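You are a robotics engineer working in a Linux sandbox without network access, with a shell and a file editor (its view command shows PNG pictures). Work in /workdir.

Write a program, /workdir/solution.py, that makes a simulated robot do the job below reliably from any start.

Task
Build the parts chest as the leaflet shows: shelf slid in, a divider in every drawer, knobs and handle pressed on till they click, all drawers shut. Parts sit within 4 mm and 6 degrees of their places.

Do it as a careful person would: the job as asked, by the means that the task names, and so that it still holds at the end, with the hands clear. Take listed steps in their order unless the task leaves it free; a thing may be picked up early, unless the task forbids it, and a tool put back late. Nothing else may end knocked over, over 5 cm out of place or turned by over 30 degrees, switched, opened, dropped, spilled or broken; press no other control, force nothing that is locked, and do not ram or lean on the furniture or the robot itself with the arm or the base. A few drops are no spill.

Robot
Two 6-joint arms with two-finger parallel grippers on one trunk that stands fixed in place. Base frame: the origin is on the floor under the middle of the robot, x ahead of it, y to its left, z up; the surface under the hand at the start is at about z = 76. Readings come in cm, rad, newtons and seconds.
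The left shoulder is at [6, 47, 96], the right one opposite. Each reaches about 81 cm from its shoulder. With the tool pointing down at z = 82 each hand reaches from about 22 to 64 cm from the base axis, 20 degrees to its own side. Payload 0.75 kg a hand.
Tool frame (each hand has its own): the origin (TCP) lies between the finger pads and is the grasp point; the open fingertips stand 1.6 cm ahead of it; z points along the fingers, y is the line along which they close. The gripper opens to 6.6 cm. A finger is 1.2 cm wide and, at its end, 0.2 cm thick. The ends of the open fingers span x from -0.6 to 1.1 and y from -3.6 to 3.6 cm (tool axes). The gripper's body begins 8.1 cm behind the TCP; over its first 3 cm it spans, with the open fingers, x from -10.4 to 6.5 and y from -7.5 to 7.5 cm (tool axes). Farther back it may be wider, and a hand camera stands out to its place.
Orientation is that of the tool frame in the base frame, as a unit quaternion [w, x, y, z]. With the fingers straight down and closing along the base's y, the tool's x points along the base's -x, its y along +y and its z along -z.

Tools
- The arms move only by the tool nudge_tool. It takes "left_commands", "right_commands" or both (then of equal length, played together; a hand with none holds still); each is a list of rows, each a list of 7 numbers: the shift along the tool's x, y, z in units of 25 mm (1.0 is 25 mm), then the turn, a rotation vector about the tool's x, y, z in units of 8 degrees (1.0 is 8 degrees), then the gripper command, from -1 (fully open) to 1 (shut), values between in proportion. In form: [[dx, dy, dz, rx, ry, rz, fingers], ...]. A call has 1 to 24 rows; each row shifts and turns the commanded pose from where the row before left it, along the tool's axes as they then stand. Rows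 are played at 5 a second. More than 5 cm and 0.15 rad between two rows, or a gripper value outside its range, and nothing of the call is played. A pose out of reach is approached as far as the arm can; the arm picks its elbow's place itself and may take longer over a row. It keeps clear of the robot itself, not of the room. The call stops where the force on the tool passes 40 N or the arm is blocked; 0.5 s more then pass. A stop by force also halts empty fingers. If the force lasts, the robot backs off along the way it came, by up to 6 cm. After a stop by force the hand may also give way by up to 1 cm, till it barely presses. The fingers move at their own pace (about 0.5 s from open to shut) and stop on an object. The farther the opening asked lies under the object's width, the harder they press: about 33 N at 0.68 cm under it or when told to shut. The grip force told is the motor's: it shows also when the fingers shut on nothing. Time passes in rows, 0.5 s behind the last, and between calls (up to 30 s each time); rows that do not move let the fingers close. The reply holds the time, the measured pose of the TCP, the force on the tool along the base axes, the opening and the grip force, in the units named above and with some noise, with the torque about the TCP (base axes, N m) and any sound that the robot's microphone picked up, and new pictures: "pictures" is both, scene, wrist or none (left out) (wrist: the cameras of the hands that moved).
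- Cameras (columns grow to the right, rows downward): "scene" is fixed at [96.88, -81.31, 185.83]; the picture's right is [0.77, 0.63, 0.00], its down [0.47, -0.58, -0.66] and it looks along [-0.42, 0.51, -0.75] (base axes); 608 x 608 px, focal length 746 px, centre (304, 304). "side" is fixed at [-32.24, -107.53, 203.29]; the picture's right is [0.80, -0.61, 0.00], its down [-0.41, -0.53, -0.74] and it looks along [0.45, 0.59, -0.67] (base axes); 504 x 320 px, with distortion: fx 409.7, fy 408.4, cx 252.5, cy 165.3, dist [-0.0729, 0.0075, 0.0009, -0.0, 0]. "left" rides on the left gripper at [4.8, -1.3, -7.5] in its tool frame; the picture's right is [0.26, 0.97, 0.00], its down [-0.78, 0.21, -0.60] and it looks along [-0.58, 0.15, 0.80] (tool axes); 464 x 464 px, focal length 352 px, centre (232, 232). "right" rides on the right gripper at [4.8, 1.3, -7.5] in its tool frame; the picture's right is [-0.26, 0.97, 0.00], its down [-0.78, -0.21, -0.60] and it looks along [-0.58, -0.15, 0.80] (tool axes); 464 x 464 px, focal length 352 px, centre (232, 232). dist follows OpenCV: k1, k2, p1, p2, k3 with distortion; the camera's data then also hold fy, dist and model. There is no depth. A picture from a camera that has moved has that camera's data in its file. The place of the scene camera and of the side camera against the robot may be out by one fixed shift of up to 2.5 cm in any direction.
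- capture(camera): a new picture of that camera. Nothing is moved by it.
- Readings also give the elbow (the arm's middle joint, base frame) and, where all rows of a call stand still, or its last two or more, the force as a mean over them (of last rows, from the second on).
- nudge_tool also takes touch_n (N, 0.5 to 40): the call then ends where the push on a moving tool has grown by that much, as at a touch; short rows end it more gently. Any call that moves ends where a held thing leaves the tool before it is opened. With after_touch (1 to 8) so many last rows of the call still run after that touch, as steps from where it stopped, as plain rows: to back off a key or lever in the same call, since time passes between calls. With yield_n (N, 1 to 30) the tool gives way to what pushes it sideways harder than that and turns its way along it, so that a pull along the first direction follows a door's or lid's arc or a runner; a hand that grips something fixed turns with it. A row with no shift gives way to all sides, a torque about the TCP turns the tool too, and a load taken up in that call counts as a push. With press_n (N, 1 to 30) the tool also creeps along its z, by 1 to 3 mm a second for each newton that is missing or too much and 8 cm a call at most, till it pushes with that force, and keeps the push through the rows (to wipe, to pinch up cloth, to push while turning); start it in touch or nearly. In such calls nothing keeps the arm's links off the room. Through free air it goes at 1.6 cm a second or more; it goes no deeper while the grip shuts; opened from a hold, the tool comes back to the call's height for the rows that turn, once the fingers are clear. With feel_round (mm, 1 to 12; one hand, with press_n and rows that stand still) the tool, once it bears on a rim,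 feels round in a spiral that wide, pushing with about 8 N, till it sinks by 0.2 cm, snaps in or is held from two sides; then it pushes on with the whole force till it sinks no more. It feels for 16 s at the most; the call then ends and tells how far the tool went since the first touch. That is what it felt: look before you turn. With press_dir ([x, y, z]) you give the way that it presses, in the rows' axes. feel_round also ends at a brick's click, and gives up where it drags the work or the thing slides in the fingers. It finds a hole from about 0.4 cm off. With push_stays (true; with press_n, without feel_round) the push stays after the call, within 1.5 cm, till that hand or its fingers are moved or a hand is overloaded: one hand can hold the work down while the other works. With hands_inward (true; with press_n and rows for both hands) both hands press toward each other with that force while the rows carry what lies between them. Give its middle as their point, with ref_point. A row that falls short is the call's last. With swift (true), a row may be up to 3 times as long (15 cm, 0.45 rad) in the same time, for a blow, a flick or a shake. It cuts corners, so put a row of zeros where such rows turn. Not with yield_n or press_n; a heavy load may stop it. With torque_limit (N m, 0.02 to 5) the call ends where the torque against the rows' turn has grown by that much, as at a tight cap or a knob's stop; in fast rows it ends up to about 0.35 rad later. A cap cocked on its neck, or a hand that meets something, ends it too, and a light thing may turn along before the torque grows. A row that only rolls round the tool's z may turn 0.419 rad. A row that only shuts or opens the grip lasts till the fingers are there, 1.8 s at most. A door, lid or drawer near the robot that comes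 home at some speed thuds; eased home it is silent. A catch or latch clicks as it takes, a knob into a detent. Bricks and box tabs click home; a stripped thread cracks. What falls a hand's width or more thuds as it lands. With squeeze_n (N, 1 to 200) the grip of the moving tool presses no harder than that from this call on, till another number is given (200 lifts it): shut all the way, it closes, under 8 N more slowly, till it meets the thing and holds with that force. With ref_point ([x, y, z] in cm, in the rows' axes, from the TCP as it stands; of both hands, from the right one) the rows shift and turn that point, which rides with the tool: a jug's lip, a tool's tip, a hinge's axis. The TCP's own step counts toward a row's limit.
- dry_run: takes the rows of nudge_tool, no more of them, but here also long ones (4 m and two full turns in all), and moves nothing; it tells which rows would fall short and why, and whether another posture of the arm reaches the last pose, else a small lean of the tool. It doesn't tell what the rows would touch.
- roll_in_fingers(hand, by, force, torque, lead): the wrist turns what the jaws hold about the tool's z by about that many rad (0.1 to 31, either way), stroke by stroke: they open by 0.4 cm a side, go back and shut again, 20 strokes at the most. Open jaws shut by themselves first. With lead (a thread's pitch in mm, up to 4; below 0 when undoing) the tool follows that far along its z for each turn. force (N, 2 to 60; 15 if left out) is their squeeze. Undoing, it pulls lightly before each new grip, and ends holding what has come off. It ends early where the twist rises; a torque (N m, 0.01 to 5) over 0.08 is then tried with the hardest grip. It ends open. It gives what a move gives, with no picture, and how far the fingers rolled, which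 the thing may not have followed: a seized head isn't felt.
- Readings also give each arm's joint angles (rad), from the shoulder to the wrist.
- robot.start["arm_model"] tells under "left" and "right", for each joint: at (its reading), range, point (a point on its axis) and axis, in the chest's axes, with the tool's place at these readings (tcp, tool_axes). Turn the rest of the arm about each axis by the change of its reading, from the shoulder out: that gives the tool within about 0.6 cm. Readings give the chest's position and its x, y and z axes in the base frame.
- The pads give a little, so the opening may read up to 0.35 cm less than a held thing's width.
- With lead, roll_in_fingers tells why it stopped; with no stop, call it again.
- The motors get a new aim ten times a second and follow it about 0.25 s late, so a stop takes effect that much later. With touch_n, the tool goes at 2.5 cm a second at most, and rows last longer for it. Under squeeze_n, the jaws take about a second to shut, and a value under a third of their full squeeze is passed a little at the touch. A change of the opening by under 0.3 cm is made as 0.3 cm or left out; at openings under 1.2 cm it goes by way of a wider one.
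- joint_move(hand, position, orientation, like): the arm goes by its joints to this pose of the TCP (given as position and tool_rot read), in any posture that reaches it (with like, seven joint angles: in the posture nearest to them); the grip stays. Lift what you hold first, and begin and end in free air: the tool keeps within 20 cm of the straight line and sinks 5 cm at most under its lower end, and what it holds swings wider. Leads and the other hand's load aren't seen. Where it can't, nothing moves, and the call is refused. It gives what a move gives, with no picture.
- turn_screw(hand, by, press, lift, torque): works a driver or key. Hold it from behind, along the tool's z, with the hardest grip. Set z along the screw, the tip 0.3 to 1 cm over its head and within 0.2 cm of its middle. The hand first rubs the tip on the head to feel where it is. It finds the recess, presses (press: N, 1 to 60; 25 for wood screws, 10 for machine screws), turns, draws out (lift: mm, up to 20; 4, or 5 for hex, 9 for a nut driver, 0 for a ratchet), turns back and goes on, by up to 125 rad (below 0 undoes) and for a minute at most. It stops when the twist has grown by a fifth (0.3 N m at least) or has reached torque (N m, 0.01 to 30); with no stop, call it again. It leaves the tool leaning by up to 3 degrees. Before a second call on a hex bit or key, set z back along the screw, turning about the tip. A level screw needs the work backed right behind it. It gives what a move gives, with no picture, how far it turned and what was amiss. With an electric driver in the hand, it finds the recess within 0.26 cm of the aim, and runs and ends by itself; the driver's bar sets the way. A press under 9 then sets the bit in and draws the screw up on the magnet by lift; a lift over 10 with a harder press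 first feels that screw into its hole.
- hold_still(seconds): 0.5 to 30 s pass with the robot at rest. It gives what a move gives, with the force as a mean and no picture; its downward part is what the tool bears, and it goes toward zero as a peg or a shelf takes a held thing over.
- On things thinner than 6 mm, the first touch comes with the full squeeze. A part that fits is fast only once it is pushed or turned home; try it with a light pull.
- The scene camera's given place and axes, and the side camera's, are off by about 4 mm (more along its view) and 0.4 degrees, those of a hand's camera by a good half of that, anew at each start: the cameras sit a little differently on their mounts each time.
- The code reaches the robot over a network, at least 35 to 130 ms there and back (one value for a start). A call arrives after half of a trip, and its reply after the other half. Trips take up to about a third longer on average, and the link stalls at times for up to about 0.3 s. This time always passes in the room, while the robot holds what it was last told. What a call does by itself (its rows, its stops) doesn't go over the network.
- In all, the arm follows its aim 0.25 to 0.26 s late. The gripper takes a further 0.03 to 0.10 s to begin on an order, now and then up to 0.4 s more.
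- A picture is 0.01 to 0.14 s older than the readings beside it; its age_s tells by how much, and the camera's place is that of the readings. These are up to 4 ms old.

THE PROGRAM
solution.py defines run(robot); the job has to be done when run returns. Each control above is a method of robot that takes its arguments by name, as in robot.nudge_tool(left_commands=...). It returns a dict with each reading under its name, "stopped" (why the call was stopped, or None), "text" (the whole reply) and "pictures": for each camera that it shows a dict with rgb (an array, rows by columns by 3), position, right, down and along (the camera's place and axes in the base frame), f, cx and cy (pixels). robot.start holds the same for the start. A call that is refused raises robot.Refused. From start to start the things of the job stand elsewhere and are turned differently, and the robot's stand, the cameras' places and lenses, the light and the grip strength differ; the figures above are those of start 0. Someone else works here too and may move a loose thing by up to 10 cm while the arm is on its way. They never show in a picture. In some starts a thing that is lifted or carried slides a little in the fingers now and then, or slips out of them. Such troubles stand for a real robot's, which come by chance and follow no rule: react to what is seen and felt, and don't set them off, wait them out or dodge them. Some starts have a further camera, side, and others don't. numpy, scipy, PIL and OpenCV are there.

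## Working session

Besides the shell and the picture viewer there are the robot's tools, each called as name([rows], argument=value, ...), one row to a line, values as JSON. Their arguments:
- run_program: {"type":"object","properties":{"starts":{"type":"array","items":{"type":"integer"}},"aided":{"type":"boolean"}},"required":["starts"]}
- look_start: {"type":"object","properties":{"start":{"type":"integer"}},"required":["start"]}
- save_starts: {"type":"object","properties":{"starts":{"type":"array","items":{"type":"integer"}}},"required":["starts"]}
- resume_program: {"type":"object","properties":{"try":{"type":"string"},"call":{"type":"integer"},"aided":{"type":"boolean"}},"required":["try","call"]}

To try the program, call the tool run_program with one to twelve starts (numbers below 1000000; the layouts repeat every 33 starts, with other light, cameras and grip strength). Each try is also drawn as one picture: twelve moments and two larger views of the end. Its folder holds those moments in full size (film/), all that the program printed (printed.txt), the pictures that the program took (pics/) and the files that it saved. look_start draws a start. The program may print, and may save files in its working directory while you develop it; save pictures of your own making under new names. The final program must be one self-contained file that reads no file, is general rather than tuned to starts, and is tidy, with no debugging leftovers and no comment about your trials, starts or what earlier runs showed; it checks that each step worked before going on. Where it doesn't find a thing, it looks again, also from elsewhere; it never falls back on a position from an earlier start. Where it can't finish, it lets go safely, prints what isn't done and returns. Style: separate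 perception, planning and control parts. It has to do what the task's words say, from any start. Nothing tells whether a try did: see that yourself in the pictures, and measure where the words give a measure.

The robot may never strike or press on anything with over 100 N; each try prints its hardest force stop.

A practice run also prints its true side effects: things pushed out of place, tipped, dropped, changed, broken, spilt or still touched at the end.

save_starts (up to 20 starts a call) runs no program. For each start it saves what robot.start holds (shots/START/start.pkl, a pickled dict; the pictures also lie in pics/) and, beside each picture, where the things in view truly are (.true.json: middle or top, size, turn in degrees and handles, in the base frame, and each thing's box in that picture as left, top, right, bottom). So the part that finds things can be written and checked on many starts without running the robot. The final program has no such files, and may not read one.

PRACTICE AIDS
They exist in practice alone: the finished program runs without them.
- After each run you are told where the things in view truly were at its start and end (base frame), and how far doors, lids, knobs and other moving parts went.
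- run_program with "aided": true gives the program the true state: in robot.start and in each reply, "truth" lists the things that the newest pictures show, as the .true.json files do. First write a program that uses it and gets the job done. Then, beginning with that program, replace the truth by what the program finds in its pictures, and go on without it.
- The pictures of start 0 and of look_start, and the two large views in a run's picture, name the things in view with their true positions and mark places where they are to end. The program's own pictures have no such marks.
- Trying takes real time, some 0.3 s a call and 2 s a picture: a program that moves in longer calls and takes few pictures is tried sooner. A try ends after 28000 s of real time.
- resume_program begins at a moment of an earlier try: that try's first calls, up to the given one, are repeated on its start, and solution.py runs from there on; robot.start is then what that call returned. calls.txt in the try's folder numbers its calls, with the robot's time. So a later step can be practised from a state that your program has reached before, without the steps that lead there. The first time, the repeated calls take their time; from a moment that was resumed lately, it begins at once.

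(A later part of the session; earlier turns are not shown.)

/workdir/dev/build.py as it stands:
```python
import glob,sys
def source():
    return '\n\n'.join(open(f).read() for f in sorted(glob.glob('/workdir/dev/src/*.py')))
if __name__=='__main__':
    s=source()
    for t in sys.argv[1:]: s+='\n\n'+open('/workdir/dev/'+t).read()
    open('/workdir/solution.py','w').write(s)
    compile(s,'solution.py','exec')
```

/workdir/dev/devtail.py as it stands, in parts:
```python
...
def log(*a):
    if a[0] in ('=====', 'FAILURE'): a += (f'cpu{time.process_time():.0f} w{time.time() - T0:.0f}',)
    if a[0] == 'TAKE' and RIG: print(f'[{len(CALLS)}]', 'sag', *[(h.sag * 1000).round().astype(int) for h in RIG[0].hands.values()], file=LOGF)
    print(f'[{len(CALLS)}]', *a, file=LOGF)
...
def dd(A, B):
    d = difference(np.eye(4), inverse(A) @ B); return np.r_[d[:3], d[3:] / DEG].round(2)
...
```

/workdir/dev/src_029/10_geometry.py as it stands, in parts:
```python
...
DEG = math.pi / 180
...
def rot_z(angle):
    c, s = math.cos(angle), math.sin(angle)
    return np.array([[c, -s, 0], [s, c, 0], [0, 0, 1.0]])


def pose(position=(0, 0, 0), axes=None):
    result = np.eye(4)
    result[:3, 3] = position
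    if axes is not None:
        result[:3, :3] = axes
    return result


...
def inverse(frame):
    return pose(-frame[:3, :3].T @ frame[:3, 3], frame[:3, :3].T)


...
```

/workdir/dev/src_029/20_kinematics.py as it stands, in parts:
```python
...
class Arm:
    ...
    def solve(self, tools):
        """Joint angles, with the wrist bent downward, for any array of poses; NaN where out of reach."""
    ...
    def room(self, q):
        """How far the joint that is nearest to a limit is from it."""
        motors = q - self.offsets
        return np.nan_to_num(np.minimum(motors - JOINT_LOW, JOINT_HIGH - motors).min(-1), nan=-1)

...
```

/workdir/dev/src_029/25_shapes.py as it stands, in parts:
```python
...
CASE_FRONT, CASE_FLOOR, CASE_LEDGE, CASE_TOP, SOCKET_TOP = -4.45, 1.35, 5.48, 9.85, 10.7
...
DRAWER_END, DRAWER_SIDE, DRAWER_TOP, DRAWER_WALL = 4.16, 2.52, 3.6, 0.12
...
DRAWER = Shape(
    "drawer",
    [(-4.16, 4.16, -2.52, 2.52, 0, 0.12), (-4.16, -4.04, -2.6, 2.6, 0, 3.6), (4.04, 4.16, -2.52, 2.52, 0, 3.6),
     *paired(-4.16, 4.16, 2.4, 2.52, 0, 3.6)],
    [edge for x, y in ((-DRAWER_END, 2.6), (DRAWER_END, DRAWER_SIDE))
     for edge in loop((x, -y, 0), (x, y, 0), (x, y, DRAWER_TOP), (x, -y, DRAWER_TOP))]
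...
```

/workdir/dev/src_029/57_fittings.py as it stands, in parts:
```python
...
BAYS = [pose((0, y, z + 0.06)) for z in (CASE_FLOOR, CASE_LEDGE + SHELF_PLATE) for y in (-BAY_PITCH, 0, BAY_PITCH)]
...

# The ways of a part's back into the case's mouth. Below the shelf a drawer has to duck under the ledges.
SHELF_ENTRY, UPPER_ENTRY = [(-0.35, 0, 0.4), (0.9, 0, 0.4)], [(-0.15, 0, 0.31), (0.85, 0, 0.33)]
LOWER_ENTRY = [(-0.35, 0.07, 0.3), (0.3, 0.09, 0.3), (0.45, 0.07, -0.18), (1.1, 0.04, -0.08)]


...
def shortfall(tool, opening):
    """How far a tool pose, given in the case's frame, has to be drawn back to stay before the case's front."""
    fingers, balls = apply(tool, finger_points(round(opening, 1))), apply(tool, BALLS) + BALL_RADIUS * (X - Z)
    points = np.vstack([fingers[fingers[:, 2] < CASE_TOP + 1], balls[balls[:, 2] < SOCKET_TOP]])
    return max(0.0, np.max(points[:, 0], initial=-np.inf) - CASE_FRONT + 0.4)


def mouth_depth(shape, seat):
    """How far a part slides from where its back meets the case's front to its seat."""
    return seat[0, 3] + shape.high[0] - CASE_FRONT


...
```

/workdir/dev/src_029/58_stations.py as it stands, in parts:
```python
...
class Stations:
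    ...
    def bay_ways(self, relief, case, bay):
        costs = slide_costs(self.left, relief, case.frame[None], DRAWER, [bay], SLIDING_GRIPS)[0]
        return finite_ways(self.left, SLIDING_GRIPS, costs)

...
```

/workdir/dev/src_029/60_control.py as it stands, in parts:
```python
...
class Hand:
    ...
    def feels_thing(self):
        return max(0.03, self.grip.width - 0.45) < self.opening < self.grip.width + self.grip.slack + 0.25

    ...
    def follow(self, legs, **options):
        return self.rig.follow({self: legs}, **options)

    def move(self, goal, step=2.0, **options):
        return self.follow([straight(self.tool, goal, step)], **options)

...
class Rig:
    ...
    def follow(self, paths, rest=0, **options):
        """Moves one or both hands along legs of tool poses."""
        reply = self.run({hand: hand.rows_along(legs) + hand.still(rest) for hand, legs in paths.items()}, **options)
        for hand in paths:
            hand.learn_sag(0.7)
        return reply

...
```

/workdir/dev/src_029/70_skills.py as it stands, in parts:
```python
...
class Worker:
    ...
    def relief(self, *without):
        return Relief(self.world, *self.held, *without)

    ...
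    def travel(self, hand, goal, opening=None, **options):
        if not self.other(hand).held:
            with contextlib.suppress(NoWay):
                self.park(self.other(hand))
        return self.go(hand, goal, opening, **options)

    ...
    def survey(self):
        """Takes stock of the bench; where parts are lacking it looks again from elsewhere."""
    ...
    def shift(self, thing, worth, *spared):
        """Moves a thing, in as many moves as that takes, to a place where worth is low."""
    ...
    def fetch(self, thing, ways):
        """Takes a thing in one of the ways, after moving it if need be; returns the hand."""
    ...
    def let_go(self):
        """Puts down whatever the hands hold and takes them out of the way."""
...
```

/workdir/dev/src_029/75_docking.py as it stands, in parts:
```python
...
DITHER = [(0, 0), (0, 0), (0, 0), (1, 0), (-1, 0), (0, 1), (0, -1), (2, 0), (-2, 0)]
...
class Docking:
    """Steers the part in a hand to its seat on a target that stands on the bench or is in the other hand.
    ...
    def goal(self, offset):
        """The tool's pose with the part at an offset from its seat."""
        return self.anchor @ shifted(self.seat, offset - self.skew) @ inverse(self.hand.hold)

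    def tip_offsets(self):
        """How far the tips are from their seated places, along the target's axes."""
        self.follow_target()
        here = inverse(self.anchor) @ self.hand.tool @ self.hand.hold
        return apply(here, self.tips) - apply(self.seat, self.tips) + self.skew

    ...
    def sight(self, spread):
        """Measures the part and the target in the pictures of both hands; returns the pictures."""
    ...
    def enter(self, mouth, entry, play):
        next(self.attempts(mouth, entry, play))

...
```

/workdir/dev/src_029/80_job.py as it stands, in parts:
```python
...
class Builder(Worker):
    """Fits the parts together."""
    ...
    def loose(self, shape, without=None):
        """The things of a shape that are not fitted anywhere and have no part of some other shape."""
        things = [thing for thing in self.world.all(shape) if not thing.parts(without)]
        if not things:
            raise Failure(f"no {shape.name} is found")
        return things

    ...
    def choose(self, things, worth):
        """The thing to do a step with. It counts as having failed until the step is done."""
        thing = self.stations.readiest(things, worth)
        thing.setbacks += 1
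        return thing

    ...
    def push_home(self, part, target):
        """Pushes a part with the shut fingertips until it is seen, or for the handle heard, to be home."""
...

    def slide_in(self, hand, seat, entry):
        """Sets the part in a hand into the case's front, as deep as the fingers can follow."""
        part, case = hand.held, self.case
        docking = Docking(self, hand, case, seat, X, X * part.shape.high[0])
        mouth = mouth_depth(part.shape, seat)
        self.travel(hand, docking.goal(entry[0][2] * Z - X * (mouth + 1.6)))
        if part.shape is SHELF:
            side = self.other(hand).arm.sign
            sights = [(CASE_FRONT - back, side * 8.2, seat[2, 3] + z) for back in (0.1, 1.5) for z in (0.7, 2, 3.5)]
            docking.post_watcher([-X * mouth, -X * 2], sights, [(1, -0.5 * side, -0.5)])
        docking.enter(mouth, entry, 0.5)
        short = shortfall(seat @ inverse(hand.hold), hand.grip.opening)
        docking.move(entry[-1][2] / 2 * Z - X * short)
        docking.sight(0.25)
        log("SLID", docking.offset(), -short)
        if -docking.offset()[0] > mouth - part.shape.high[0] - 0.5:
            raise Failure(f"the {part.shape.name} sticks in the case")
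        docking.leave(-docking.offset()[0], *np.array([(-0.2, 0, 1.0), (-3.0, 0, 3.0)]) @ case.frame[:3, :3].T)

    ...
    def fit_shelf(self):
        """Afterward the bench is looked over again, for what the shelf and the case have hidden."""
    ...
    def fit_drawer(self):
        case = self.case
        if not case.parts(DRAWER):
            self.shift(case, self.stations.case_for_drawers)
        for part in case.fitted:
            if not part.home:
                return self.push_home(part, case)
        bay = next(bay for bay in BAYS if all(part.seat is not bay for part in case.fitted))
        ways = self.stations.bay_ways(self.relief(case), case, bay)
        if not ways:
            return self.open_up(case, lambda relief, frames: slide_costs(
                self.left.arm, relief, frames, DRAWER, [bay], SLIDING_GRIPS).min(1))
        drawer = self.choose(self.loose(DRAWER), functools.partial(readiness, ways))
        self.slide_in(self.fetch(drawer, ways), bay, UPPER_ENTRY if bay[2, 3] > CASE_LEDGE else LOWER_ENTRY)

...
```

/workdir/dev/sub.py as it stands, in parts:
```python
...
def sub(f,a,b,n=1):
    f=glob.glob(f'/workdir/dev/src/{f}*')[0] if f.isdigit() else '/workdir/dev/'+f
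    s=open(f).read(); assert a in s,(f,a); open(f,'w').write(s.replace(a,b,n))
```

```bash
cd /workdir/dev; cat sub.py; sed -n 60,136p src/20*
```

```text
import glob
def sub(f,a,b,n=1):
    f=glob.glob(f'/workdir/dev/src/{f}*')[0] if f.isdigit() else '/workdir/dev/'+f
    s=open(f).read(); assert a in s,(f,a); open(f,'w').write(s.replace(a,b,n))

    def chain(self, q):
        """The tool's pose, the joints' axes and a point on each axis."""
        base = rot_z(q[0])
        elbow = self.shoulder + base @ rot_y(q[1]) @ UPPER_ARM
        forearm = base @ rot_y(q[1] + q[2])
        wrist = elbow + forearm[:, 2] * FOREARM
        rolled = forearm @ rot_z(q[3])
        hand = rolled @ rot_y(q[4])
        axes = np.array([Z, base[:, 1], base[:, 1], forearm[:, 2], rolled[:, 1], hand[:, 2]])
        points = np.array([self.shoulder, self.shoulder, elbow, wrist, wrist, wrist])
        return pose(wrist + hand[:, 2] * HAND_LENGTH, hand @ rot_z(q[5])), axes, points

    def forward(self, q):
        return self.chain(q)[0]

    def jacobian(self, q, point=None):
        tool, axes, points = self.chain(q)
        point = tool[:3, 3] if point is None else point
        return np.vstack([cross(axes, point - points).T, axes.T])

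    def solve(self, tools):
        """Joint angles, with the wrist bent downward, for any array of poses; NaN where out of reach."""
        wrist = tools[..., :3, 3] - HAND_LENGTH * tools[..., :3, 2] - self.shoulder
        radius, height = np.hypot(wrist[..., 0], wrist[..., 1]), wrist[..., 2]
        upper, crank = math.hypot(UPPER_ARM[0], UPPER_ARM[2]), math.atan2(UPPER_ARM[0], UPPER_ARM[2])
        cosine = (radius ** 2 + height ** 2 - upper ** 2 - FOREARM ** 2) / (2 * upper * FOREARM)
        bend = np.arccos(np.where(np.abs(cosine) <= 1, cosine, np.nan))
        swing = np.arctan2(wrist[..., 1], wrist[..., 0])
        slope = np.arctan2(radius, height) - np.arctan2(FOREARM * np.sin(bend), upper + FOREARM * cosine) + bend
        outward = np.cos(swing)[..., None] * tools[..., 0, :3] + np.sin(swing)[..., None] * tools[..., 1, :3]
        across = np.cos(swing)[..., None] * tools[..., 1, :3] - np.sin(swing)[..., None] * tools[..., 0, :3]
        along = np.sin(slope)[..., None] * outward + np.cos(slope)[..., None] * tools[..., 2, :3]
        below = np.cos(slope) * outward[..., 2] - np.sin(slope) * tools[..., 2, 2]
        return np.stack([swing, slope - bend - crank, bend + crank, np.arctan2(across[..., 2], below),
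                         np.arccos(np.clip(along[..., 2], -1, 1)), np.arctan2(along[..., 1], -along[..., 0])], -1)

    def room(self, q):
        """How far the joint that is nearest to a limit is from it."""
        motors = q - self.offsets
        return np.nan_to_num(np.minimum(motors - JOINT_LOW, JOINT_HIGH - motors).min(-1), nan=-1)

    def strain(self, tools):
        """How awkward poses are: 0 when easy, some units near the limits and infinite beyond them."""
        q = self.solve(tools)
        room = self.room(q)
        awkward = (3 * ramp(room, 0.45, 0.08) + 6 * ramp(q[..., 2], 0.7, 0.44) + 3 * ramp(q[..., 4], 0.6, 0.2) ** 2
                   + 2 * ramp(np.abs(q[..., 3]), 1.0, 2.0))
        return np.where((room > 0.08) & (q[..., 4] > 0.2) & (np.abs(q[..., 3]) < 2.0), awkward, np.inf)

    def glides(self, tools):
        """Whether the joints can follow a chain of poses without a jump."""
        q = self.solve(tools)
        return np.all(self.room(q[1:]) > 0.02) and np.all(np.abs(np.diff(q, axis=0)) < 0.5) and np.all(q[1:, 4] > 0.1)

    def headroom(self, tools, radius=59.6):
        """How far each pose can be raised before it is too far from the shoulder."""
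        wrist = tools[..., :3, 3] - HAND_LENGTH * tools[..., :3, 2] - self.shoulder
        return np.sqrt(np.maximum(radius ** 2 - wrist[..., 0] ** 2 - wrist[..., 1] ** 2, 0)) - wrist[..., 2]

    def within_reach(self, tool, radius=59.2):
        """The pose, drawn level toward the shoulder if it is too far from it."""
        wrist = tool[:3, 3] - HAND_LENGTH * tool[:3, 2] - self.shoulder
        excess = math.hypot(wrist[0], wrist[1]) - math.sqrt(max(radius ** 2 - wrist[2] ** 2, 0))
        return shifted(tool, -max(excess, 0) * unit(wrist * (1, 1, 0)))

    def motor_angles(self, reply):
        """The joint readings, sharpened with the finer readings of the tool and the elbow."""
        q = np.array(reply[self.side + "_joint angles"], float)[[0, 1, 3, 4, 5, 6]] * self.joint_signs
        tool, axes, points = self.chain(q)
        told = pose(reply[self.side + "_position"], quaternion_matrix(reply[self.side + "_tool_rot"]))
        elbow = np.zeros((3, 6))
        elbow[:, :2] = cross(axes[:2], points[2] - points[:2]).T
        rows = np.vstack([self.jacobian(q), elbow, np.eye(6)])
        misses = np.r_[difference(tool, told), reply[self.side + "_elbow"] - points[2], np.zeros(6)]
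        weights = 1 / np.repeat([0.01, 0.001, 0.02, 0.0006, 0.0006], 3)
        return q + np.linalg.lstsq(rows * weights[:, None], misses * weights, rcond=None)[0]
```

```bash
cd /workdir/dev; cat > ed.py <<'EOF'
from sub import sub
sub('57', '''# The ways of a part's back into the case's mouth. Below the shelf a drawer has to duck under the ledges.
SHELF_ENTRY, UPPER_ENTRY = [(-0.35, 0, 0.4), (0.9, 0, 0.4)], [(-0.15, 0, 0.31), (0.85, 0, 0.33)]
LOWER_ENTRY = [(-0.35, 0.07, 0.3), (0.3, 0.09, 0.3), (0.45, 0.07, -0.18), (1.1, 0.04, -0.08)]
''', '''SHELF_ENTRY = [(-0.35, 0, 0.4), (0.9, 0, 0.4)]


def bay_entry(bay):
    """The way of a drawer's back from the case's mouth into a bay, and the slant at which it goes in.

    One corner goes first, well clear of its wall, and then leans on that. In the same way the drawer finds the
    roof of an upper bay, or the floor of a lower one, where it has to duck under the ledges.
    """
    side = 1 if bay[1, 3] > 0 else -1
    depth, clear, leaning, last = (0.5, 0.0, 0.5, 0.25) if bay[2, 3] > CASE_LEDGE else (0.35, 0.5, -0.18, -0.08)
    way = [(-0.55, -0.25, clear), (depth, -0.25, clear), (depth + 0.1, 0.3, leaning), (depth + 0.45, 0.2, leaning),
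           (1.2, 0, last)]
    return np.multiply(way, (1, side, 1)), -side * 5 * DEG
''')
sub('80', '''    def slide_in(self, hand, seat, entry):
        """Sets the part in a hand into the case's front, as deep as the fingers can follow."""
        part, case = hand.held, self.case
        docking = Docking(self, hand, case, seat, X, X * part.shape.high[0])
        mouth = mouth_depth(part.shape, seat)
''', '''    def slide_in(self, hand, seat, entry, slant=0.0):
        """Sets the part in a hand into the case's front, as deep as the fingers can follow."""
        part, case = hand.held, self.case
        mouth, back = mouth_depth(part.shape, seat), X * part.shape.high[0]
        docking = Docking(self, hand, case, seat @ pose(back, rot_z(slant)) @ pose(-back), X, back)
''')
sub('80', '''        short = shortfall(seat @ inverse(hand.hold), hand.grip.opening)
        docking.move(entry[-1][2] / 2 * Z - X * short)
''', '''        docking.seat, short = seat, shortfall(seat @ inverse(hand.hold), hand.grip.opening)
        stops = [entry[-1][2] * (Z + share * Z) / 2 - X * (short + share * (mouth - entry[-1][0] - short))
                 for share in np.linspace(0.9, 0, 10)]
        stops = list(itertools.takewhile(docking.reaches, stops))
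        docking.move(*stops[:1], *stops[1:][-1:])
''')
sub('80', '''bay, UPPER_ENTRY if bay[2, 3] > CASE_LEDGE else LOWER_ENTRY)''', '''bay, *bay_entry(bay))''')
sub('75', '''    def tip_offsets(self):''', '''    def reaches(self, offset):
        return self.hand.arm.room(self.hand.arm.solve(self.goal(offset))) > 0

    def tip_offsets(self):''')
EOF
python3 ed.py
cat > e20.py <<'EOF'
def variant(bay, v):
    way, slant = bay_entry(bay); upper = bay[2, 3] > CASE_LEDGE
    if v == 1:
        way[:2, 2] = 0.12 if upper else 0.35
        way[1, 0] = way[1, 0] - (0.12 if upper else 0.07)
        way[2, 0] = way[1, 0] + 0.02
        slant *= 1.4
    return way, slant
def experiment(rig):
    b = Builder(rig); b.survey(); b.fit_shelf(); case = b.case
    b.shift(case, b.stations.case_for_drawers)
    for part in case.fitted:
        if not part.home: b.push_home(part, case)
    ways = b.stations.bay_ways(b.relief(case), case, BAYS[0])
    drawer = b.choose(b.loose(DRAWER), functools.partial(readiness, ways))
    hand = b.fetch(drawer, ways)
    DITHER[1:] = []
    res = ['', '']
    for k, bay in enumerate(BAYS):
        for v in ((0, 1) if k % 2 else (1, 0)):
            entry, slant = variant(bay, v)
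            mouth, back = mouth_depth(DRAWER, bay), X * DRAWER_END
            d = Docking(b, hand, case, bay @ pose(back, rot_z(slant)) @ pose(-back), X, back)
            try:
                b.travel(hand, d.goal(entry[0][2] * Z - X * (mouth + 1.6)))
                d.sight(0.25); before = case.frame.copy()
                log('TRY', k, v)
                d.enter(mouth, entry, 0.5); ok = '+'
                moved = dd(before, case.frame)
                d.move(np.array(entry[-1]) * (0, 1, 1) - X * (mouth + 1.6), step=0.6)
            except Failure as f:
                ok = '-' if 'does not go' in str(f) else '?'; moved = dd(before, case.frame); log('FAILURE', f)
                if not hand.feels_thing(): print(res, 'lost'); return
            log('RESULT', k, v, ok, moved); res[v] += ok
    print(res)
    b.let_go()
EOF
python3 build.py devtail.py e20.py
```

```text
(no output)
```

run_program(starts=[232,233,235,236,238,240,241,243,245,247], aided=true)

```text
start 232: the program ran to its end; ended at 467 s after 245 calls; force stops 0; side effects: none; picture: runs/030_start232/film.png
truly, at the start (base frame, cm): chest case middle [57.3, -12.3, 81.3], turned -99.0 degrees; ribbed shelf middle [62.7, -42.6, 78.3], turned -92.0 degrees; small steel drawer middle [42.6, 19.8, 77.8], turned -96.0 degrees; drawer divider middle [53.0, -38.3, 78.4], turned -89.0 degrees; small steel drawer middle [43.7, 12.1, 77.8], turned -89.0 degrees; drawer divider middle [53.0, -41.5, 78.4], turned -89.0 degrees; small steel drawer middle [47.4, 3.2, 77.8], turned -74.0 degrees; drawer divider middle [53.1, -44.7, 78.4], turned -89.0 degrees; small steel drawer middle [56.8, 21.9, 77.8], turned -82.0 degrees; drawer divider middle [53.1, -47.9, 78.4], turned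 -89.0 degrees; small steel drawer middle [58.5, 12.3, 77.8], turned -88.0 degrees; drawer divider middle [53.2, -51.1, 78.4], turned -89.0 degrees; small steel drawer middle [59.2, 4.1, 77.8], turned -96.0 degrees; drawer divider middle [53.2, -54.3, 78.4], turned -89.0 degrees; red knob middle [48.4, -30.9, 76.8], turned -85.0 degrees; red knob middle [48.4, -21.3, 76.8], turned 179.0 degrees
truly, at the end (base frame, cm): chest case middle [43.9, 17.1, 81.3], turned -63.0 degrees; ribbed shelf middle [42.5, 16.4, 82.2], turned -65.0 degrees; small steel drawer middle [65.7, 12.5, 77.8], turned 0.0 degrees; drawer divider middle [53.0, -38.3, 78.4], turned -89.0 degrees; small steel drawer middle [43.2, 58.5, 77.8], turned -150.0 degrees; drawer divider middle [53.0, -41.5, 78.4], turned -89.0 degrees; small steel drawer middle [53.4, 50.4, 77.8], turned -59.0 degrees; drawer divider middle [53.1, -44.7, 78.4], turned -89.0 degrees; small steel drawer middle [51.2, 60.4, 77.8], turned -150.0 degrees; drawer divider middle [53.1, -47.9, 78.4], turned -89.0 degrees; small steel drawer middle [67.5, 24.4, 77.8], turned -90.0 degrees; drawer divider middle [53.2, -51.1, 78.4], turned -89.0 degrees; small steel drawer middle [59.2, 4.1, 77.8], turned -96.0 degrees; drawer divider middle [53.2, -54.3, 78.4], turned -89.0 degrees; red knob middle [48.4, -30.9, 76.8], turned -85.0 degrees; red knob middle [48.4, -21.3, 76.8], turned 179.0 degrees
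<run_path>.Failure: stopped in row 16 (left hand): the held thing left the tool; the commanded pose is now the measured one

start 233: the program ran to its end; ended at 796 s after 501 calls; force stops 0; side effects: none; picture: runs/030_start233/film.png
truly, at the start (base frame, cm): chest case middle [58.9, -3.3, 81.3], turned -88.0 degrees; ribbed shelf middle [69.6, -34.3, 78.0], turned -153.0 degrees; small steel drawer middle [41.8, 31.2, 77.8], turned -77.0 degrees; drawer divider middle [52.4, -27.6, 78.4], turned -89.0 degrees; small steel drawer middle [47.7, 22.8, 77.8], turned -96.0 degrees; drawer divider middle [52.5, -30.8, 78.4], turned -89.0 degrees; small steel drawer middle [47.8, 11.3, 77.8], turned -91.0 degrees; drawer divider middle [52.5, -34.0, 78.4], turned -89.0 degrees; small steel drawer middle [54.7, 34.6, 77.8], turned -91.0 degrees; drawer divider middle [52.5, -37.2, 78.4], turned -89.0 degrees; small steel drawer middle [60.5, 23.4, 77.8], turned -84.0 degrees; drawer divider middle [52.6, -40.4, 78.4], turned -89.0 degrees; small steel drawer middle [61.6, 10.2, 77.8], turned -88.0 degrees; drawer divider middle [52.6, -43.6, 78.4], turned -89.0 degrees; red knob middle [46.0, -55.5, 76.8], turned 151.0 degrees; red knob middle [65.1, -21.9, 76.9], turned 61.0 degrees
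truly, at the end (base frame, cm): chest case middle [45.7, 47.8, 81.3], turned 4.0 degrees; ribbed shelf middle [45.8, 47.8, 82.2], turned 4.0 degrees; small steel drawer middle [54.1, -54.0, 77.8], turned -30.0 degrees; drawer divider middle [52.4, -27.6, 78.4], turned -89.0 degrees; small steel drawer middle [66.2, 38.0, 77.8], turned -91.0 degrees; drawer divider middle [52.5, -30.8, 78.4], turned -89.0 degrees; small steel drawer middle [48.2, 22.1, 77.8], turned 180.0 degrees; drawer divider middle [52.5, -34.0, 78.4], turned -89.0 degrees; drawer divider middle [52.5, -37.2, 78.4], turned -89.0 degrees; small steel drawer middle [39.7, 16.2, 77.8], turned -175.0 degrees; drawer divider middle [52.6, -40.4, 78.4], turned -89.0 degrees; small steel drawer middle [52.2, 59.9, 77.8], turned 60.0 degrees; drawer divider middle [52.6, -43.6, 78.4], turned -89.0 degrees; red knob middle [46.0, -55.5, 76.8], turned 151.0 degrees; red knob middle [65.1, -21.9, 76.9], turned 61.0 degrees; red knob middle [36.3, -26.1, 76.9], turned 12.0 degrees
['+---++', '++-+++']

start 235: the program ran to its end; ended at 604 s after 415 calls; force stops 0; side effects: none; picture: runs/030_start235/film.png
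truly, at the start (base frame, cm): chest case middle [58.0, 8.3, 81.3], turned -93.0 degrees; ribbed shelf middle [68.7, -25.1, 77.9], turned 91.0 degrees; small steel drawer middle [45.0, 43.2, 77.8], turned -83.0 degrees; drawer divider middle [52.2, -16.2, 78.4], turned -97.0 degrees; small steel drawer middle [41.6, 32.0, 77.8], turned -90.0 degrees; drawer divider middle [51.8, -19.4, 78.4], turned -97.0 degrees; small steel drawer middle [42.5, 22.5, 77.8], turned -68.0 degrees; drawer divider middle [51.4, -22.6, 78.4], turned -97.0 degrees; small steel drawer middle [65.5, 43.7, 77.8], turned -67.0 degrees; drawer divider middle [51.0, -25.7, 78.4], turned -97.0 degrees; small steel drawer middle [57.3, 32.4, 77.8], turned -80.0 degrees; drawer divider middle [50.6, -28.9, 78.4], turned -97.0 degrees; small steel drawer middle [55.7, 23.7, 77.8], turned -80.0 degrees; drawer divider middle [50.2, -32.1, 78.4], turned -97.0 degrees; red knob middle [44.5, -7.9, 76.8], turned -130.0 degrees; red knob middle [39.3, -7.3, 76.9], turned 95.0 degrees
truly, at the end (base frame, cm): chest case middle [60.5, 8.5, 81.3], turned -88.0 degrees; ribbed shelf middle [60.6, 8.5, 82.2], turned 92.0 degrees; small steel drawer middle [45.0, 43.2, 77.8], turned -83.0 degrees; drawer divider middle [52.2, -16.2, 78.4], turned -97.0 degrees; small steel drawer middle [41.6, 32.0, 77.8], turned -90.0 degrees; drawer divider middle [51.8, -19.4, 78.4], turned -97.0 degrees; small steel drawer middle [54.2, 48.7, 77.8], turned -151.0 degrees; drawer divider middle [51.4, -22.6, 78.4], turned -97.0 degrees; small steel drawer middle [65.5, 43.7, 77.8], turned -67.0 degrees; drawer divider middle [51.0, -25.7, 78.4], turned -97.0 degrees; small steel drawer middle [57.3, 32.4, 77.8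], turned -80.0 degrees; drawer divider middle [50.6, -28.9, 78.4], turned -97.0 degrees; small steel drawer middle [55.7, 23.7, 77.8], turned -80.0 degrees; drawer divider middle [50.2, -32.1, 78.4], turned -97.0 degrees; red knob middle [44.5, -7.9, 76.8], turned -130.0 degrees; red knob middle [39.3, -7.3, 76.9], turned 95.0 degrees
['-+-+-+', '++-+++']

start 236: the program ran to its end; ended at 247 s after 90 calls; force stops 0; side effects: chest drawer4 is still touched; picture: runs/030_start236/film.png
truly, at the start (base frame, cm): chest case middle [54.6, -6.0, 81.3], turned -91.0 degrees; ribbed shelf middle [69.1, -32.5, 77.9], turned 59.0 degrees; small steel drawer middle [41.6, 28.9, 77.8], turned -92.0 degrees; drawer divider middle [52.3, -25.1, 78.4], turned -90.0 degrees; small steel drawer middle [47.6, 21.2, 77.8], turned -82.0 degrees; drawer divider middle [52.3, -28.3, 78.4], turned -90.0 degrees; small steel drawer middle [48.0, 13.4, 77.8], turned -84.0 degrees; drawer divider middle [52.3, -31.5, 78.4], turned -90.0 degrees; small steel drawer middle [62.5, 30.8, 77.8], turned -93.0 degrees; drawer divider middle [52.4, -34.7, 78.4], turned -90.0 degrees; small steel drawer middle [58.4, 21.4, 77.8], turned -92.0 degrees; drawer divider middle [52.4, -37.9, 78.4], turned -90.0 degrees; small steel drawer middle [59.3, 11.0, 77.8], turned -80.0 degrees; drawer divider middle [52.4, -41.1, 78.4], turned -90.0 degrees; red knob middle [51.1, 7.7, 76.9], turned 102.0 degrees; red knob middle [69.8, -48.9, 76.8], turned 134.0 degrees
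truly, at the end (base frame, cm): chest case middle [54.6, -6.0, 81.3], turned -91.0 degrees; ribbed shelf middle [51.7, -6.0, 82.2], turned 89.0 degrees; small steel drawer middle [41.6, 28.9, 77.8], turned -92.0 degrees; drawer divider middle [52.3, -25.1, 78.4], turned -90.0 degrees; small steel drawer middle [47.6, 21.2, 77.8], turned -82.0 degrees; drawer divider middle [52.3, -28.3, 78.4], turned -90.0 degrees; small steel drawer middle [48.0, 13.4, 77.8], turned -84.0 degrees; drawer divider middle [52.3, -31.5, 78.4], turned -90.0 degrees; small steel drawer middle [62.5, 30.8, 77.8], turned -93.0 degrees; drawer divider middle [52.4, -34.7, 78.4], turned -90.0 degrees; small steel drawer middle [58.4, 21.2, 78.1], turned -91.0 degrees; drawer divider middle [52.4, -37.9, 78.4], turned -90.0 degrees; small steel drawer middle [59.3, 11.0, 77.8], turned -80.0 degrees; drawer divider middle [52.4, -41.1, 78.4], turned -90.0 degrees; red knob middle [51.1, 7.7, 76.9], turned 102.0 degrees; red knob middle [69.8, -48.9, 76.8], turned 134.0 degrees
<run_path>.Failure: the drawer has slid in the fingers

start 238: the program ran to its end; ended at 437 s after 209 calls; force stops 0; side effects: none; picture: runs/030_start238/film.png
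truly, at the start (base frame, cm): chest case middle [59.5, -7.4, 81.3], turned -85.0 degrees; ribbed shelf middle [54.7, -55.7, 76.7], turned 161.0 degrees; small steel drawer middle [44.6, 27.8, 77.8], turned -89.0 degrees; drawer divider middle [53.3, -30.9, 78.4], turned -90.0 degrees; small steel drawer middle [42.8, 17.8, 77.8], turned -84.0 degrees; drawer divider middle [53.3, -34.1, 78.4], turned -90.0 degrees; small steel drawer middle [47.7, 8.7, 77.8], turned -86.0 degrees; drawer divider middle [53.2, -37.3, 78.4], turned -90.0 degrees; small steel drawer middle [58.1, 28.1, 77.8], turned -80.0 degrees; drawer divider middle [53.2, -40.5, 78.4], turned -90.0 degrees; small steel drawer middle [54.4, 18.0, 77.8], turned -109.0 degrees; drawer divider middle [53.2, -43.7, 78.4], turned -90.0 degrees; small steel drawer middle [58.8, 6.5, 77.8], turned -100.0 degrees; drawer divider middle [53.2, -46.9, 78.4], turned -90.0 degrees; red knob middle [57.5, -21.3, 76.8], turned -164.0 degrees; red knob middle [38.8, -1.7, 76.9], turned -155.0 degrees
truly, at the end (base frame, cm): chest case middle [55.6, -8.1, 81.3], turned -52.0 degrees; ribbed shelf middle [53.6, -9.8, 82.2], turned 129.0 degrees; small steel drawer middle [44.6, 27.8, 77.8], turned -89.0 degrees; drawer divider middle [53.3, -30.9, 78.4], turned -90.0 degrees; small steel drawer middle [42.8, 17.8, 77.8], turned -84.0 degrees; drawer divider middle [53.3, -34.1, 78.4], turned -90.0 degrees; small steel drawer middle [66.2, -25.7, 77.8], turned 90.0 degrees; drawer divider middle [53.2, -37.3, 78.4], turned -90.0 degrees; small steel drawer middle [53.9, 33.4, 77.8], turned -52.0 degrees; drawer divider middle [53.2, -40.5, 78.4], turned -90.0 degrees; small steel drawer middle [48.4, -55.8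, 77.8], turned 150.0 degrees; drawer divider middle [53.2, -43.7, 78.4], turned -90.0 degrees; small steel drawer middle [67.8, 28.2, 77.8], turned -90.0 degrees; drawer divider middle [53.2, -46.9, 78.4], turned -90.0 degrees; red knob middle [57.5, -21.3, 76.8], turned -164.0 degrees; red knob middle [38.8, -1.7, 76.9], turned -155.0 degrees
<run_path>.Failure: the drawer is not where it was

start 240: the program ran to its end; ended at 699 s after 426 calls; force stops 0; side effects: none; picture: runs/030_start240/film.png
truly, at the start (base frame, cm): chest case middle [54.8, -20.6, 81.3], turned -85.0 degrees; ribbed shelf middle [61.4, -43.8, 78.3], turned -88.0 degrees; small steel drawer middle [46.1, 20.9, 77.8], turned -86.0 degrees; drawer divider middle [51.8, -35.4, 78.4], turned -88.0 degrees; small steel drawer middle [42.6, 13.3, 77.8], turned -88.0 degrees; drawer divider middle [51.9, -38.6, 78.4], turned -88.0 degrees; small steel drawer middle [43.1, 3.2, 77.8], turned -99.0 degrees; drawer divider middle [52.0, -41.8, 78.4], turned -88.0 degrees; small steel drawer middle [59.2, 20.8, 77.8], turned -76.0 degrees; drawer divider middle [52.1, -45.0, 78.4], turned -88.0 degrees; small steel drawer middle [57.0, 12.4, 77.8], turned -92.0 degrees; drawer divider middle [52.2, -48.2, 78.4], turned -88.0 degrees; small steel drawer middle [60.5, -5.7, 77.8], turned -82.0 degrees; drawer divider middle [52.3, -51.4, 78.4], turned -88.0 degrees; red knob middle [46.0, -62.4, 76.8], turned -132.0 degrees; red knob middle [38.1, -53.4, 76.9], turned -40.0 degrees
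truly, at the end (base frame, cm): chest case middle [43.0, -1.4, 81.3], turned -90.0 degrees; ribbed shelf middle [43.0, -1.5, 82.2], turned -90.0 degrees; small steel drawer middle [46.1, 20.9, 77.8], turned -86.0 degrees; drawer divider middle [51.8, -35.4, 78.4], turned -88.0 degrees; small steel drawer middle [42.6, 13.3, 77.8], turned -88.0 degrees; drawer divider middle [51.9, -38.6, 78.4], turned -88.0 degrees; small steel drawer middle [62.0, -56.1, 77.8], turned -60.0 degrees; drawer divider middle [52.0, -41.8, 78.4], turned -88.0 degrees; small steel drawer middle [44.3, 29.6, 77.8], turned -180.0 degrees; drawer divider middle [52.1, -45.0, 78.4], turned -88.0 degrees; small steel drawer middle [57.0, 12.4, 77.8], turned -92.0 degrees; drawer divider middle [52.2, -48.2, 78.4], turned -88.0 degrees; small steel drawer middle [60.5, -5.7, 77.8], turned -82.0 degrees; drawer divider middle [52.3, -51.4, 78.4], turned -88.0 degrees; red knob middle [46.0, -62.4, 76.8], turned -132.0 degrees; red knob middle [38.1, -53.4, 76.9], turned -40.0 degrees
['-+-+++', '++++++']

start 241: the program ran to its end; ended at 630 s after 419 calls; force stops 0; side effects: none; picture: runs/030_start241/film.png
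truly, at the start (base frame, cm): chest case middle [54.4, -2.6, 81.3], turned 105.0 degrees; ribbed shelf middle [64.4, -34.2, 78.1], turned 110.0 degrees; small steel drawer middle [44.5, 42.4, 77.8], turned -101.0 degrees; drawer divider middle [52.0, -17.0, 78.4], turned -90.0 degrees; small steel drawer middle [45.8, 30.8, 77.8], turned -81.0 degrees; drawer divider middle [52.0, -20.2, 78.4], turned -90.0 degrees; small steel drawer middle [46.8, 23.1, 77.8], turned -94.0 degrees; drawer divider middle [52.0, -23.4, 78.4], turned -90.0 degrees; small steel drawer middle [63.5, 43.2, 77.8], turned -111.0 degrees; drawer divider middle [52.0, -26.6, 78.4], turned -90.0 degrees; small steel drawer middle [58.0, 34.0, 77.8], turned -79.0 degrees; drawer divider middle [52.0, -29.8, 78.4], turned -90.0 degrees; small steel drawer middle [59.7, 21.9, 77.8], turned -109.0 degrees; drawer divider middle [52.0, -33.0, 78.4], turned -90.0 degrees; red knob middle [37.3, -31.5, 76.8], turned -146.0 degrees; red knob middle [44.6, 13.5, 76.9], turned -20.0 degrees
truly, at the end (base frame, cm): chest case middle [57.8, -4.7, 81.3], turned -148.0 degrees; ribbed shelf middle [57.7, -4.8, 82.2], turned 32.0 degrees; small steel drawer middle [44.5, 42.4, 77.8], turned -101.0 degrees; drawer divider middle [52.0, -17.0, 78.4], turned -90.0 degrees; small steel drawer middle [45.8, 30.8, 77.8], turned -81.0 degrees; drawer divider middle [52.0, -20.2, 78.4], turned -90.0 degrees; small steel drawer middle [46.8, 23.1, 77.8], turned -94.0 degrees; drawer divider middle [52.0, -23.4, 78.4], turned -90.0 degrees; small steel drawer middle [64.1, 41.2, 77.8], turned -121.0 degrees; drawer divider middle [52.0, -26.6, 78.4], turned -90.0 degrees; small steel drawer middle [58.0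, 34.0, 77.8], turned -79.0 degrees; drawer divider middle [52.0, -29.8, 78.4], turned -90.0 degrees; small steel drawer middle [59.7, 21.9, 77.8], turned -109.0 degrees; drawer divider middle [52.0, -33.0, 78.4], turned -90.0 degrees; red knob middle [37.3, -31.5, 76.8], turned -146.0 degrees; red knob middle [44.6, 13.5, 76.9], turned -20.0 degrees
['++++++', '-+++++']

start 243: the program ran to its end; ended at 672 s after 436 calls; force stops 0; side effects: none; picture: runs/030_start243/film.png
truly, at the start (base frame, cm): chest case middle [53.9, -5.8, 81.3], turned -123.0 degrees; ribbed shelf middle [64.4, -42.1, 78.3], turned 89.0 degrees; small steel drawer middle [47.1, 28.8, 77.8], turned -92.0 degrees; drawer divider middle [53.0, -26.8, 78.4], turned -88.0 degrees; small steel drawer middle [47.2, 21.4, 77.8], turned -91.0 degrees; drawer divider middle [53.1, -30.0, 78.4], turned -88.0 degrees; small steel drawer middle [46.5, 9.7, 77.8], turned -72.0 degrees; drawer divider middle [53.2, -33.2, 78.4], turned -88.0 degrees; small steel drawer middle [66.7, 33.1, 77.8], turned -77.0 degrees; drawer divider middle [53.3, -36.4, 78.4], turned -88.0 degrees; small steel drawer middle [58.9, 20.6, 77.8], turned -92.0 degrees; drawer divider middle [53.4, -39.6, 78.4], turned -88.0 degrees; small steel drawer middle [58.8, 13.1, 77.8], turned -88.0 degrees; drawer divider middle [53.5, -42.8, 78.4], turned -88.0 degrees; red knob middle [36.4, -45.5, 76.8], turned 109.0 degrees; red knob middle [46.6, -50.8, 76.8], turned 89.0 degrees
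truly, at the end (base frame, cm): chest case middle [52.6, 5.5, 81.3], turned -80.0 degrees; ribbed shelf middle [52.6, 5.4, 82.2], turned 100.0 degrees; small steel drawer middle [47.1, 28.8, 77.8], turned -92.0 degrees; drawer divider middle [53.0, -26.8, 78.4], turned -88.0 degrees; small steel drawer middle [47.2, 21.4, 77.8], turned -91.0 degrees; drawer divider middle [53.1, -30.0, 78.4], turned -88.0 degrees; small steel drawer middle [52.3, -55.4, 77.8], turned -29.0 degrees; drawer divider middle [53.2, -33.2, 78.4], turned -88.0 degrees; small steel drawer middle [66.7, 33.1, 77.8], turned -77.0 degrees; drawer divider middle [53.3, -36.4, 78.4], turned -88.0 degrees; small steel drawer middle [59.2, 20.5, 77.8], turned -119.0 degrees; drawer divider middle [53.4, -39.6, 78.4], turned -88.0 degrees; small steel drawer middle [64.0, -21.5, 77.8], turned 150.0 degrees; drawer divider middle [53.5, -42.8, 78.4], turned -88.0 degrees; red knob middle [36.4, -45.5, 76.8], turned 109.0 degrees; red knob middle [46.6, -50.8, 76.8], turned 89.0 degrees
['++-+++', '-+-?++']

start 245: the program ran to its end; ended at 349 s after 166 calls; force stops 0; side effects: chest drawer1 is still touched; picture: runs/030_start245/film.png
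truly, at the start (base frame, cm): chest case middle [58.1, -7.1, 81.3], turned -95.0 degrees; ribbed shelf middle [68.1, -34.8, 78.1], turned 51.0 degrees; small steel drawer middle [44.8, 33.5, 77.8], turned -86.0 degrees; drawer divider middle [51.2, -22.6, 78.4], turned -91.0 degrees; small steel drawer middle [44.1, 22.7, 77.8], turned -108.0 degrees; drawer divider middle [51.2, -25.8, 78.4], turned -91.0 degrees; small steel drawer middle [48.0, 14.0, 77.8], turned -101.0 degrees; drawer divider middle [51.1, -29.0, 78.4], turned -91.0 degrees; small steel drawer middle [67.9, 33.1, 77.8], turned -122.0 degrees; drawer divider middle [51.1, -32.2, 78.4], turned -91.0 degrees; small steel drawer middle [60.5, 22.6, 77.8], turned -70.0 degrees; drawer divider middle [51.0, -35.3, 78.4], turned -91.0 degrees; small steel drawer middle [59.5, 10.5, 77.8], turned -109.0 degrees; drawer divider middle [51.0, -38.5, 78.4], turned -91.0 degrees; red knob middle [36.8, -3.2, 76.8], turned -161.0 degrees; red knob middle [39.0, 8.2, 76.9], turned 88.0 degrees
truly, at the end (base frame, cm): chest case middle [57.9, -4.1, 81.3], turned -91.0 degrees; ribbed shelf middle [55.5, -4.0, 82.2], turned 89.0 degrees; small steel drawer middle [43.9, -14.2, 77.8], turned -90.0 degrees; drawer divider middle [51.2, -22.6, 78.4], turned -91.0 degrees; small steel drawer middle [43.9, 53.6, 77.8], turned -30.0 degrees; drawer divider middle [51.2, -25.8, 78.4], turned -91.0 degrees; small steel drawer middle [48.0, 14.0, 77.8], turned -101.0 degrees; drawer divider middle [51.1, -29.0, 78.4], turned -91.0 degrees; small steel drawer middle [67.9, 33.1, 77.8], turned -122.0 degrees; drawer divider middle [51.1, -32.2, 78.4], turned -91.0 degrees; small steel drawer middle [60.5,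 22.6, 77.8], turned -70.0 degrees; drawer divider middle [51.0, -35.3, 78.4], turned -91.0 degrees; small steel drawer middle [54.2, 59.5, 77.8], turned -30.0 degrees; drawer divider middle [51.0, -38.5, 78.4], turned -91.0 degrees; red knob middle [36.8, -3.2, 76.8], turned -161.0 degrees; red knob middle [39.0, 8.2, 76.9], turned 88.0 degrees
<run_path>.Failure: stopped in row 13 (left hand): the held thing left the tool; the commanded pose is now the measured one

start 247: the program ran to its end; ended at 331 s after 155 calls; force stops 0; side effects: none; picture: runs/030_start247/film.png
truly, at the start (base frame, cm): chest case middle [55.6, 2.2, 81.3], turned -103.0 degrees; ribbed shelf middle [72.1, -19.8, 77.9], turned 174.0 degrees; small steel drawer middle [43.2, 41.4, 77.8], turned -72.0 degrees; drawer divider middle [54.8, -13.8, 78.4], turned -95.0 degrees; small steel drawer middle [45.9, 32.7, 77.8], turned -89.0 degrees; drawer divider middle [54.5, -17.0, 78.4], turned -95.0 degrees; small steel drawer middle [46.2, 23.4, 77.8], turned -88.0 degrees; drawer divider middle [54.2, -20.1, 78.4], turned -95.0 degrees; small steel drawer middle [67.4, 43.4, 77.8], turned -92.0 degrees; drawer divider middle [53.9, -23.3, 78.4], turned -95.0 degrees; small steel drawer middle [57.2, 35.0, 77.8], turned -100.0 degrees; drawer divider middle [53.6, -26.5, 78.4], turned -95.0 degrees; small steel drawer middle [57.4, 19.4, 77.8], turned -96.0 degrees; drawer divider middle [53.3, -29.7, 78.4], turned -95.0 degrees; red knob middle [56.4, -40.1, 76.8], turned -102.0 degrees; red knob middle [45.7, 1.6, 76.9], turned -56.0 degrees
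truly, at the end (base frame, cm): chest case middle [47.3, 56.6, 81.3], turned -135.0 degrees; ribbed shelf middle [46.2, -0.9, 76.7], turned 99.0 degrees; small steel drawer middle [43.2, 41.4, 77.8], turned -72.0 degrees; drawer divider middle [54.8, -13.8, 78.4], turned -95.0 degrees; small steel drawer middle [45.9, 32.7, 77.8], turned -89.0 degrees; drawer divider middle [54.5, -17.0, 78.4], turned -95.0 degrees; small steel drawer middle [46.2, 23.4, 77.8], turned -88.0 degrees; drawer divider middle [54.2, -20.1, 78.4], turned -95.0 degrees; small steel drawer middle [67.4, 43.4, 77.8], turned -92.0 degrees; drawer divider middle [53.9, -23.3, 78.4], turned -95.0 degrees; small steel drawer middle [65.6, 36.7, 77.8], turned -89.0 degrees; drawer divider middle [53.6, -26.5, 78.4], turned -95.0 degrees; small steel drawer middle [57.4, 19.4, 77.8], turned -96.0 degrees; drawer divider middle [53.3, -29.7, 78.4], turned -95.0 degrees; red knob middle [56.4, -40.1, 76.8], turned -102.0 degrees; red knob middle [40.5, 0.7, 76.9], turned 4.0 degrees
<run_path>.Failure: the shelf does not go home
```

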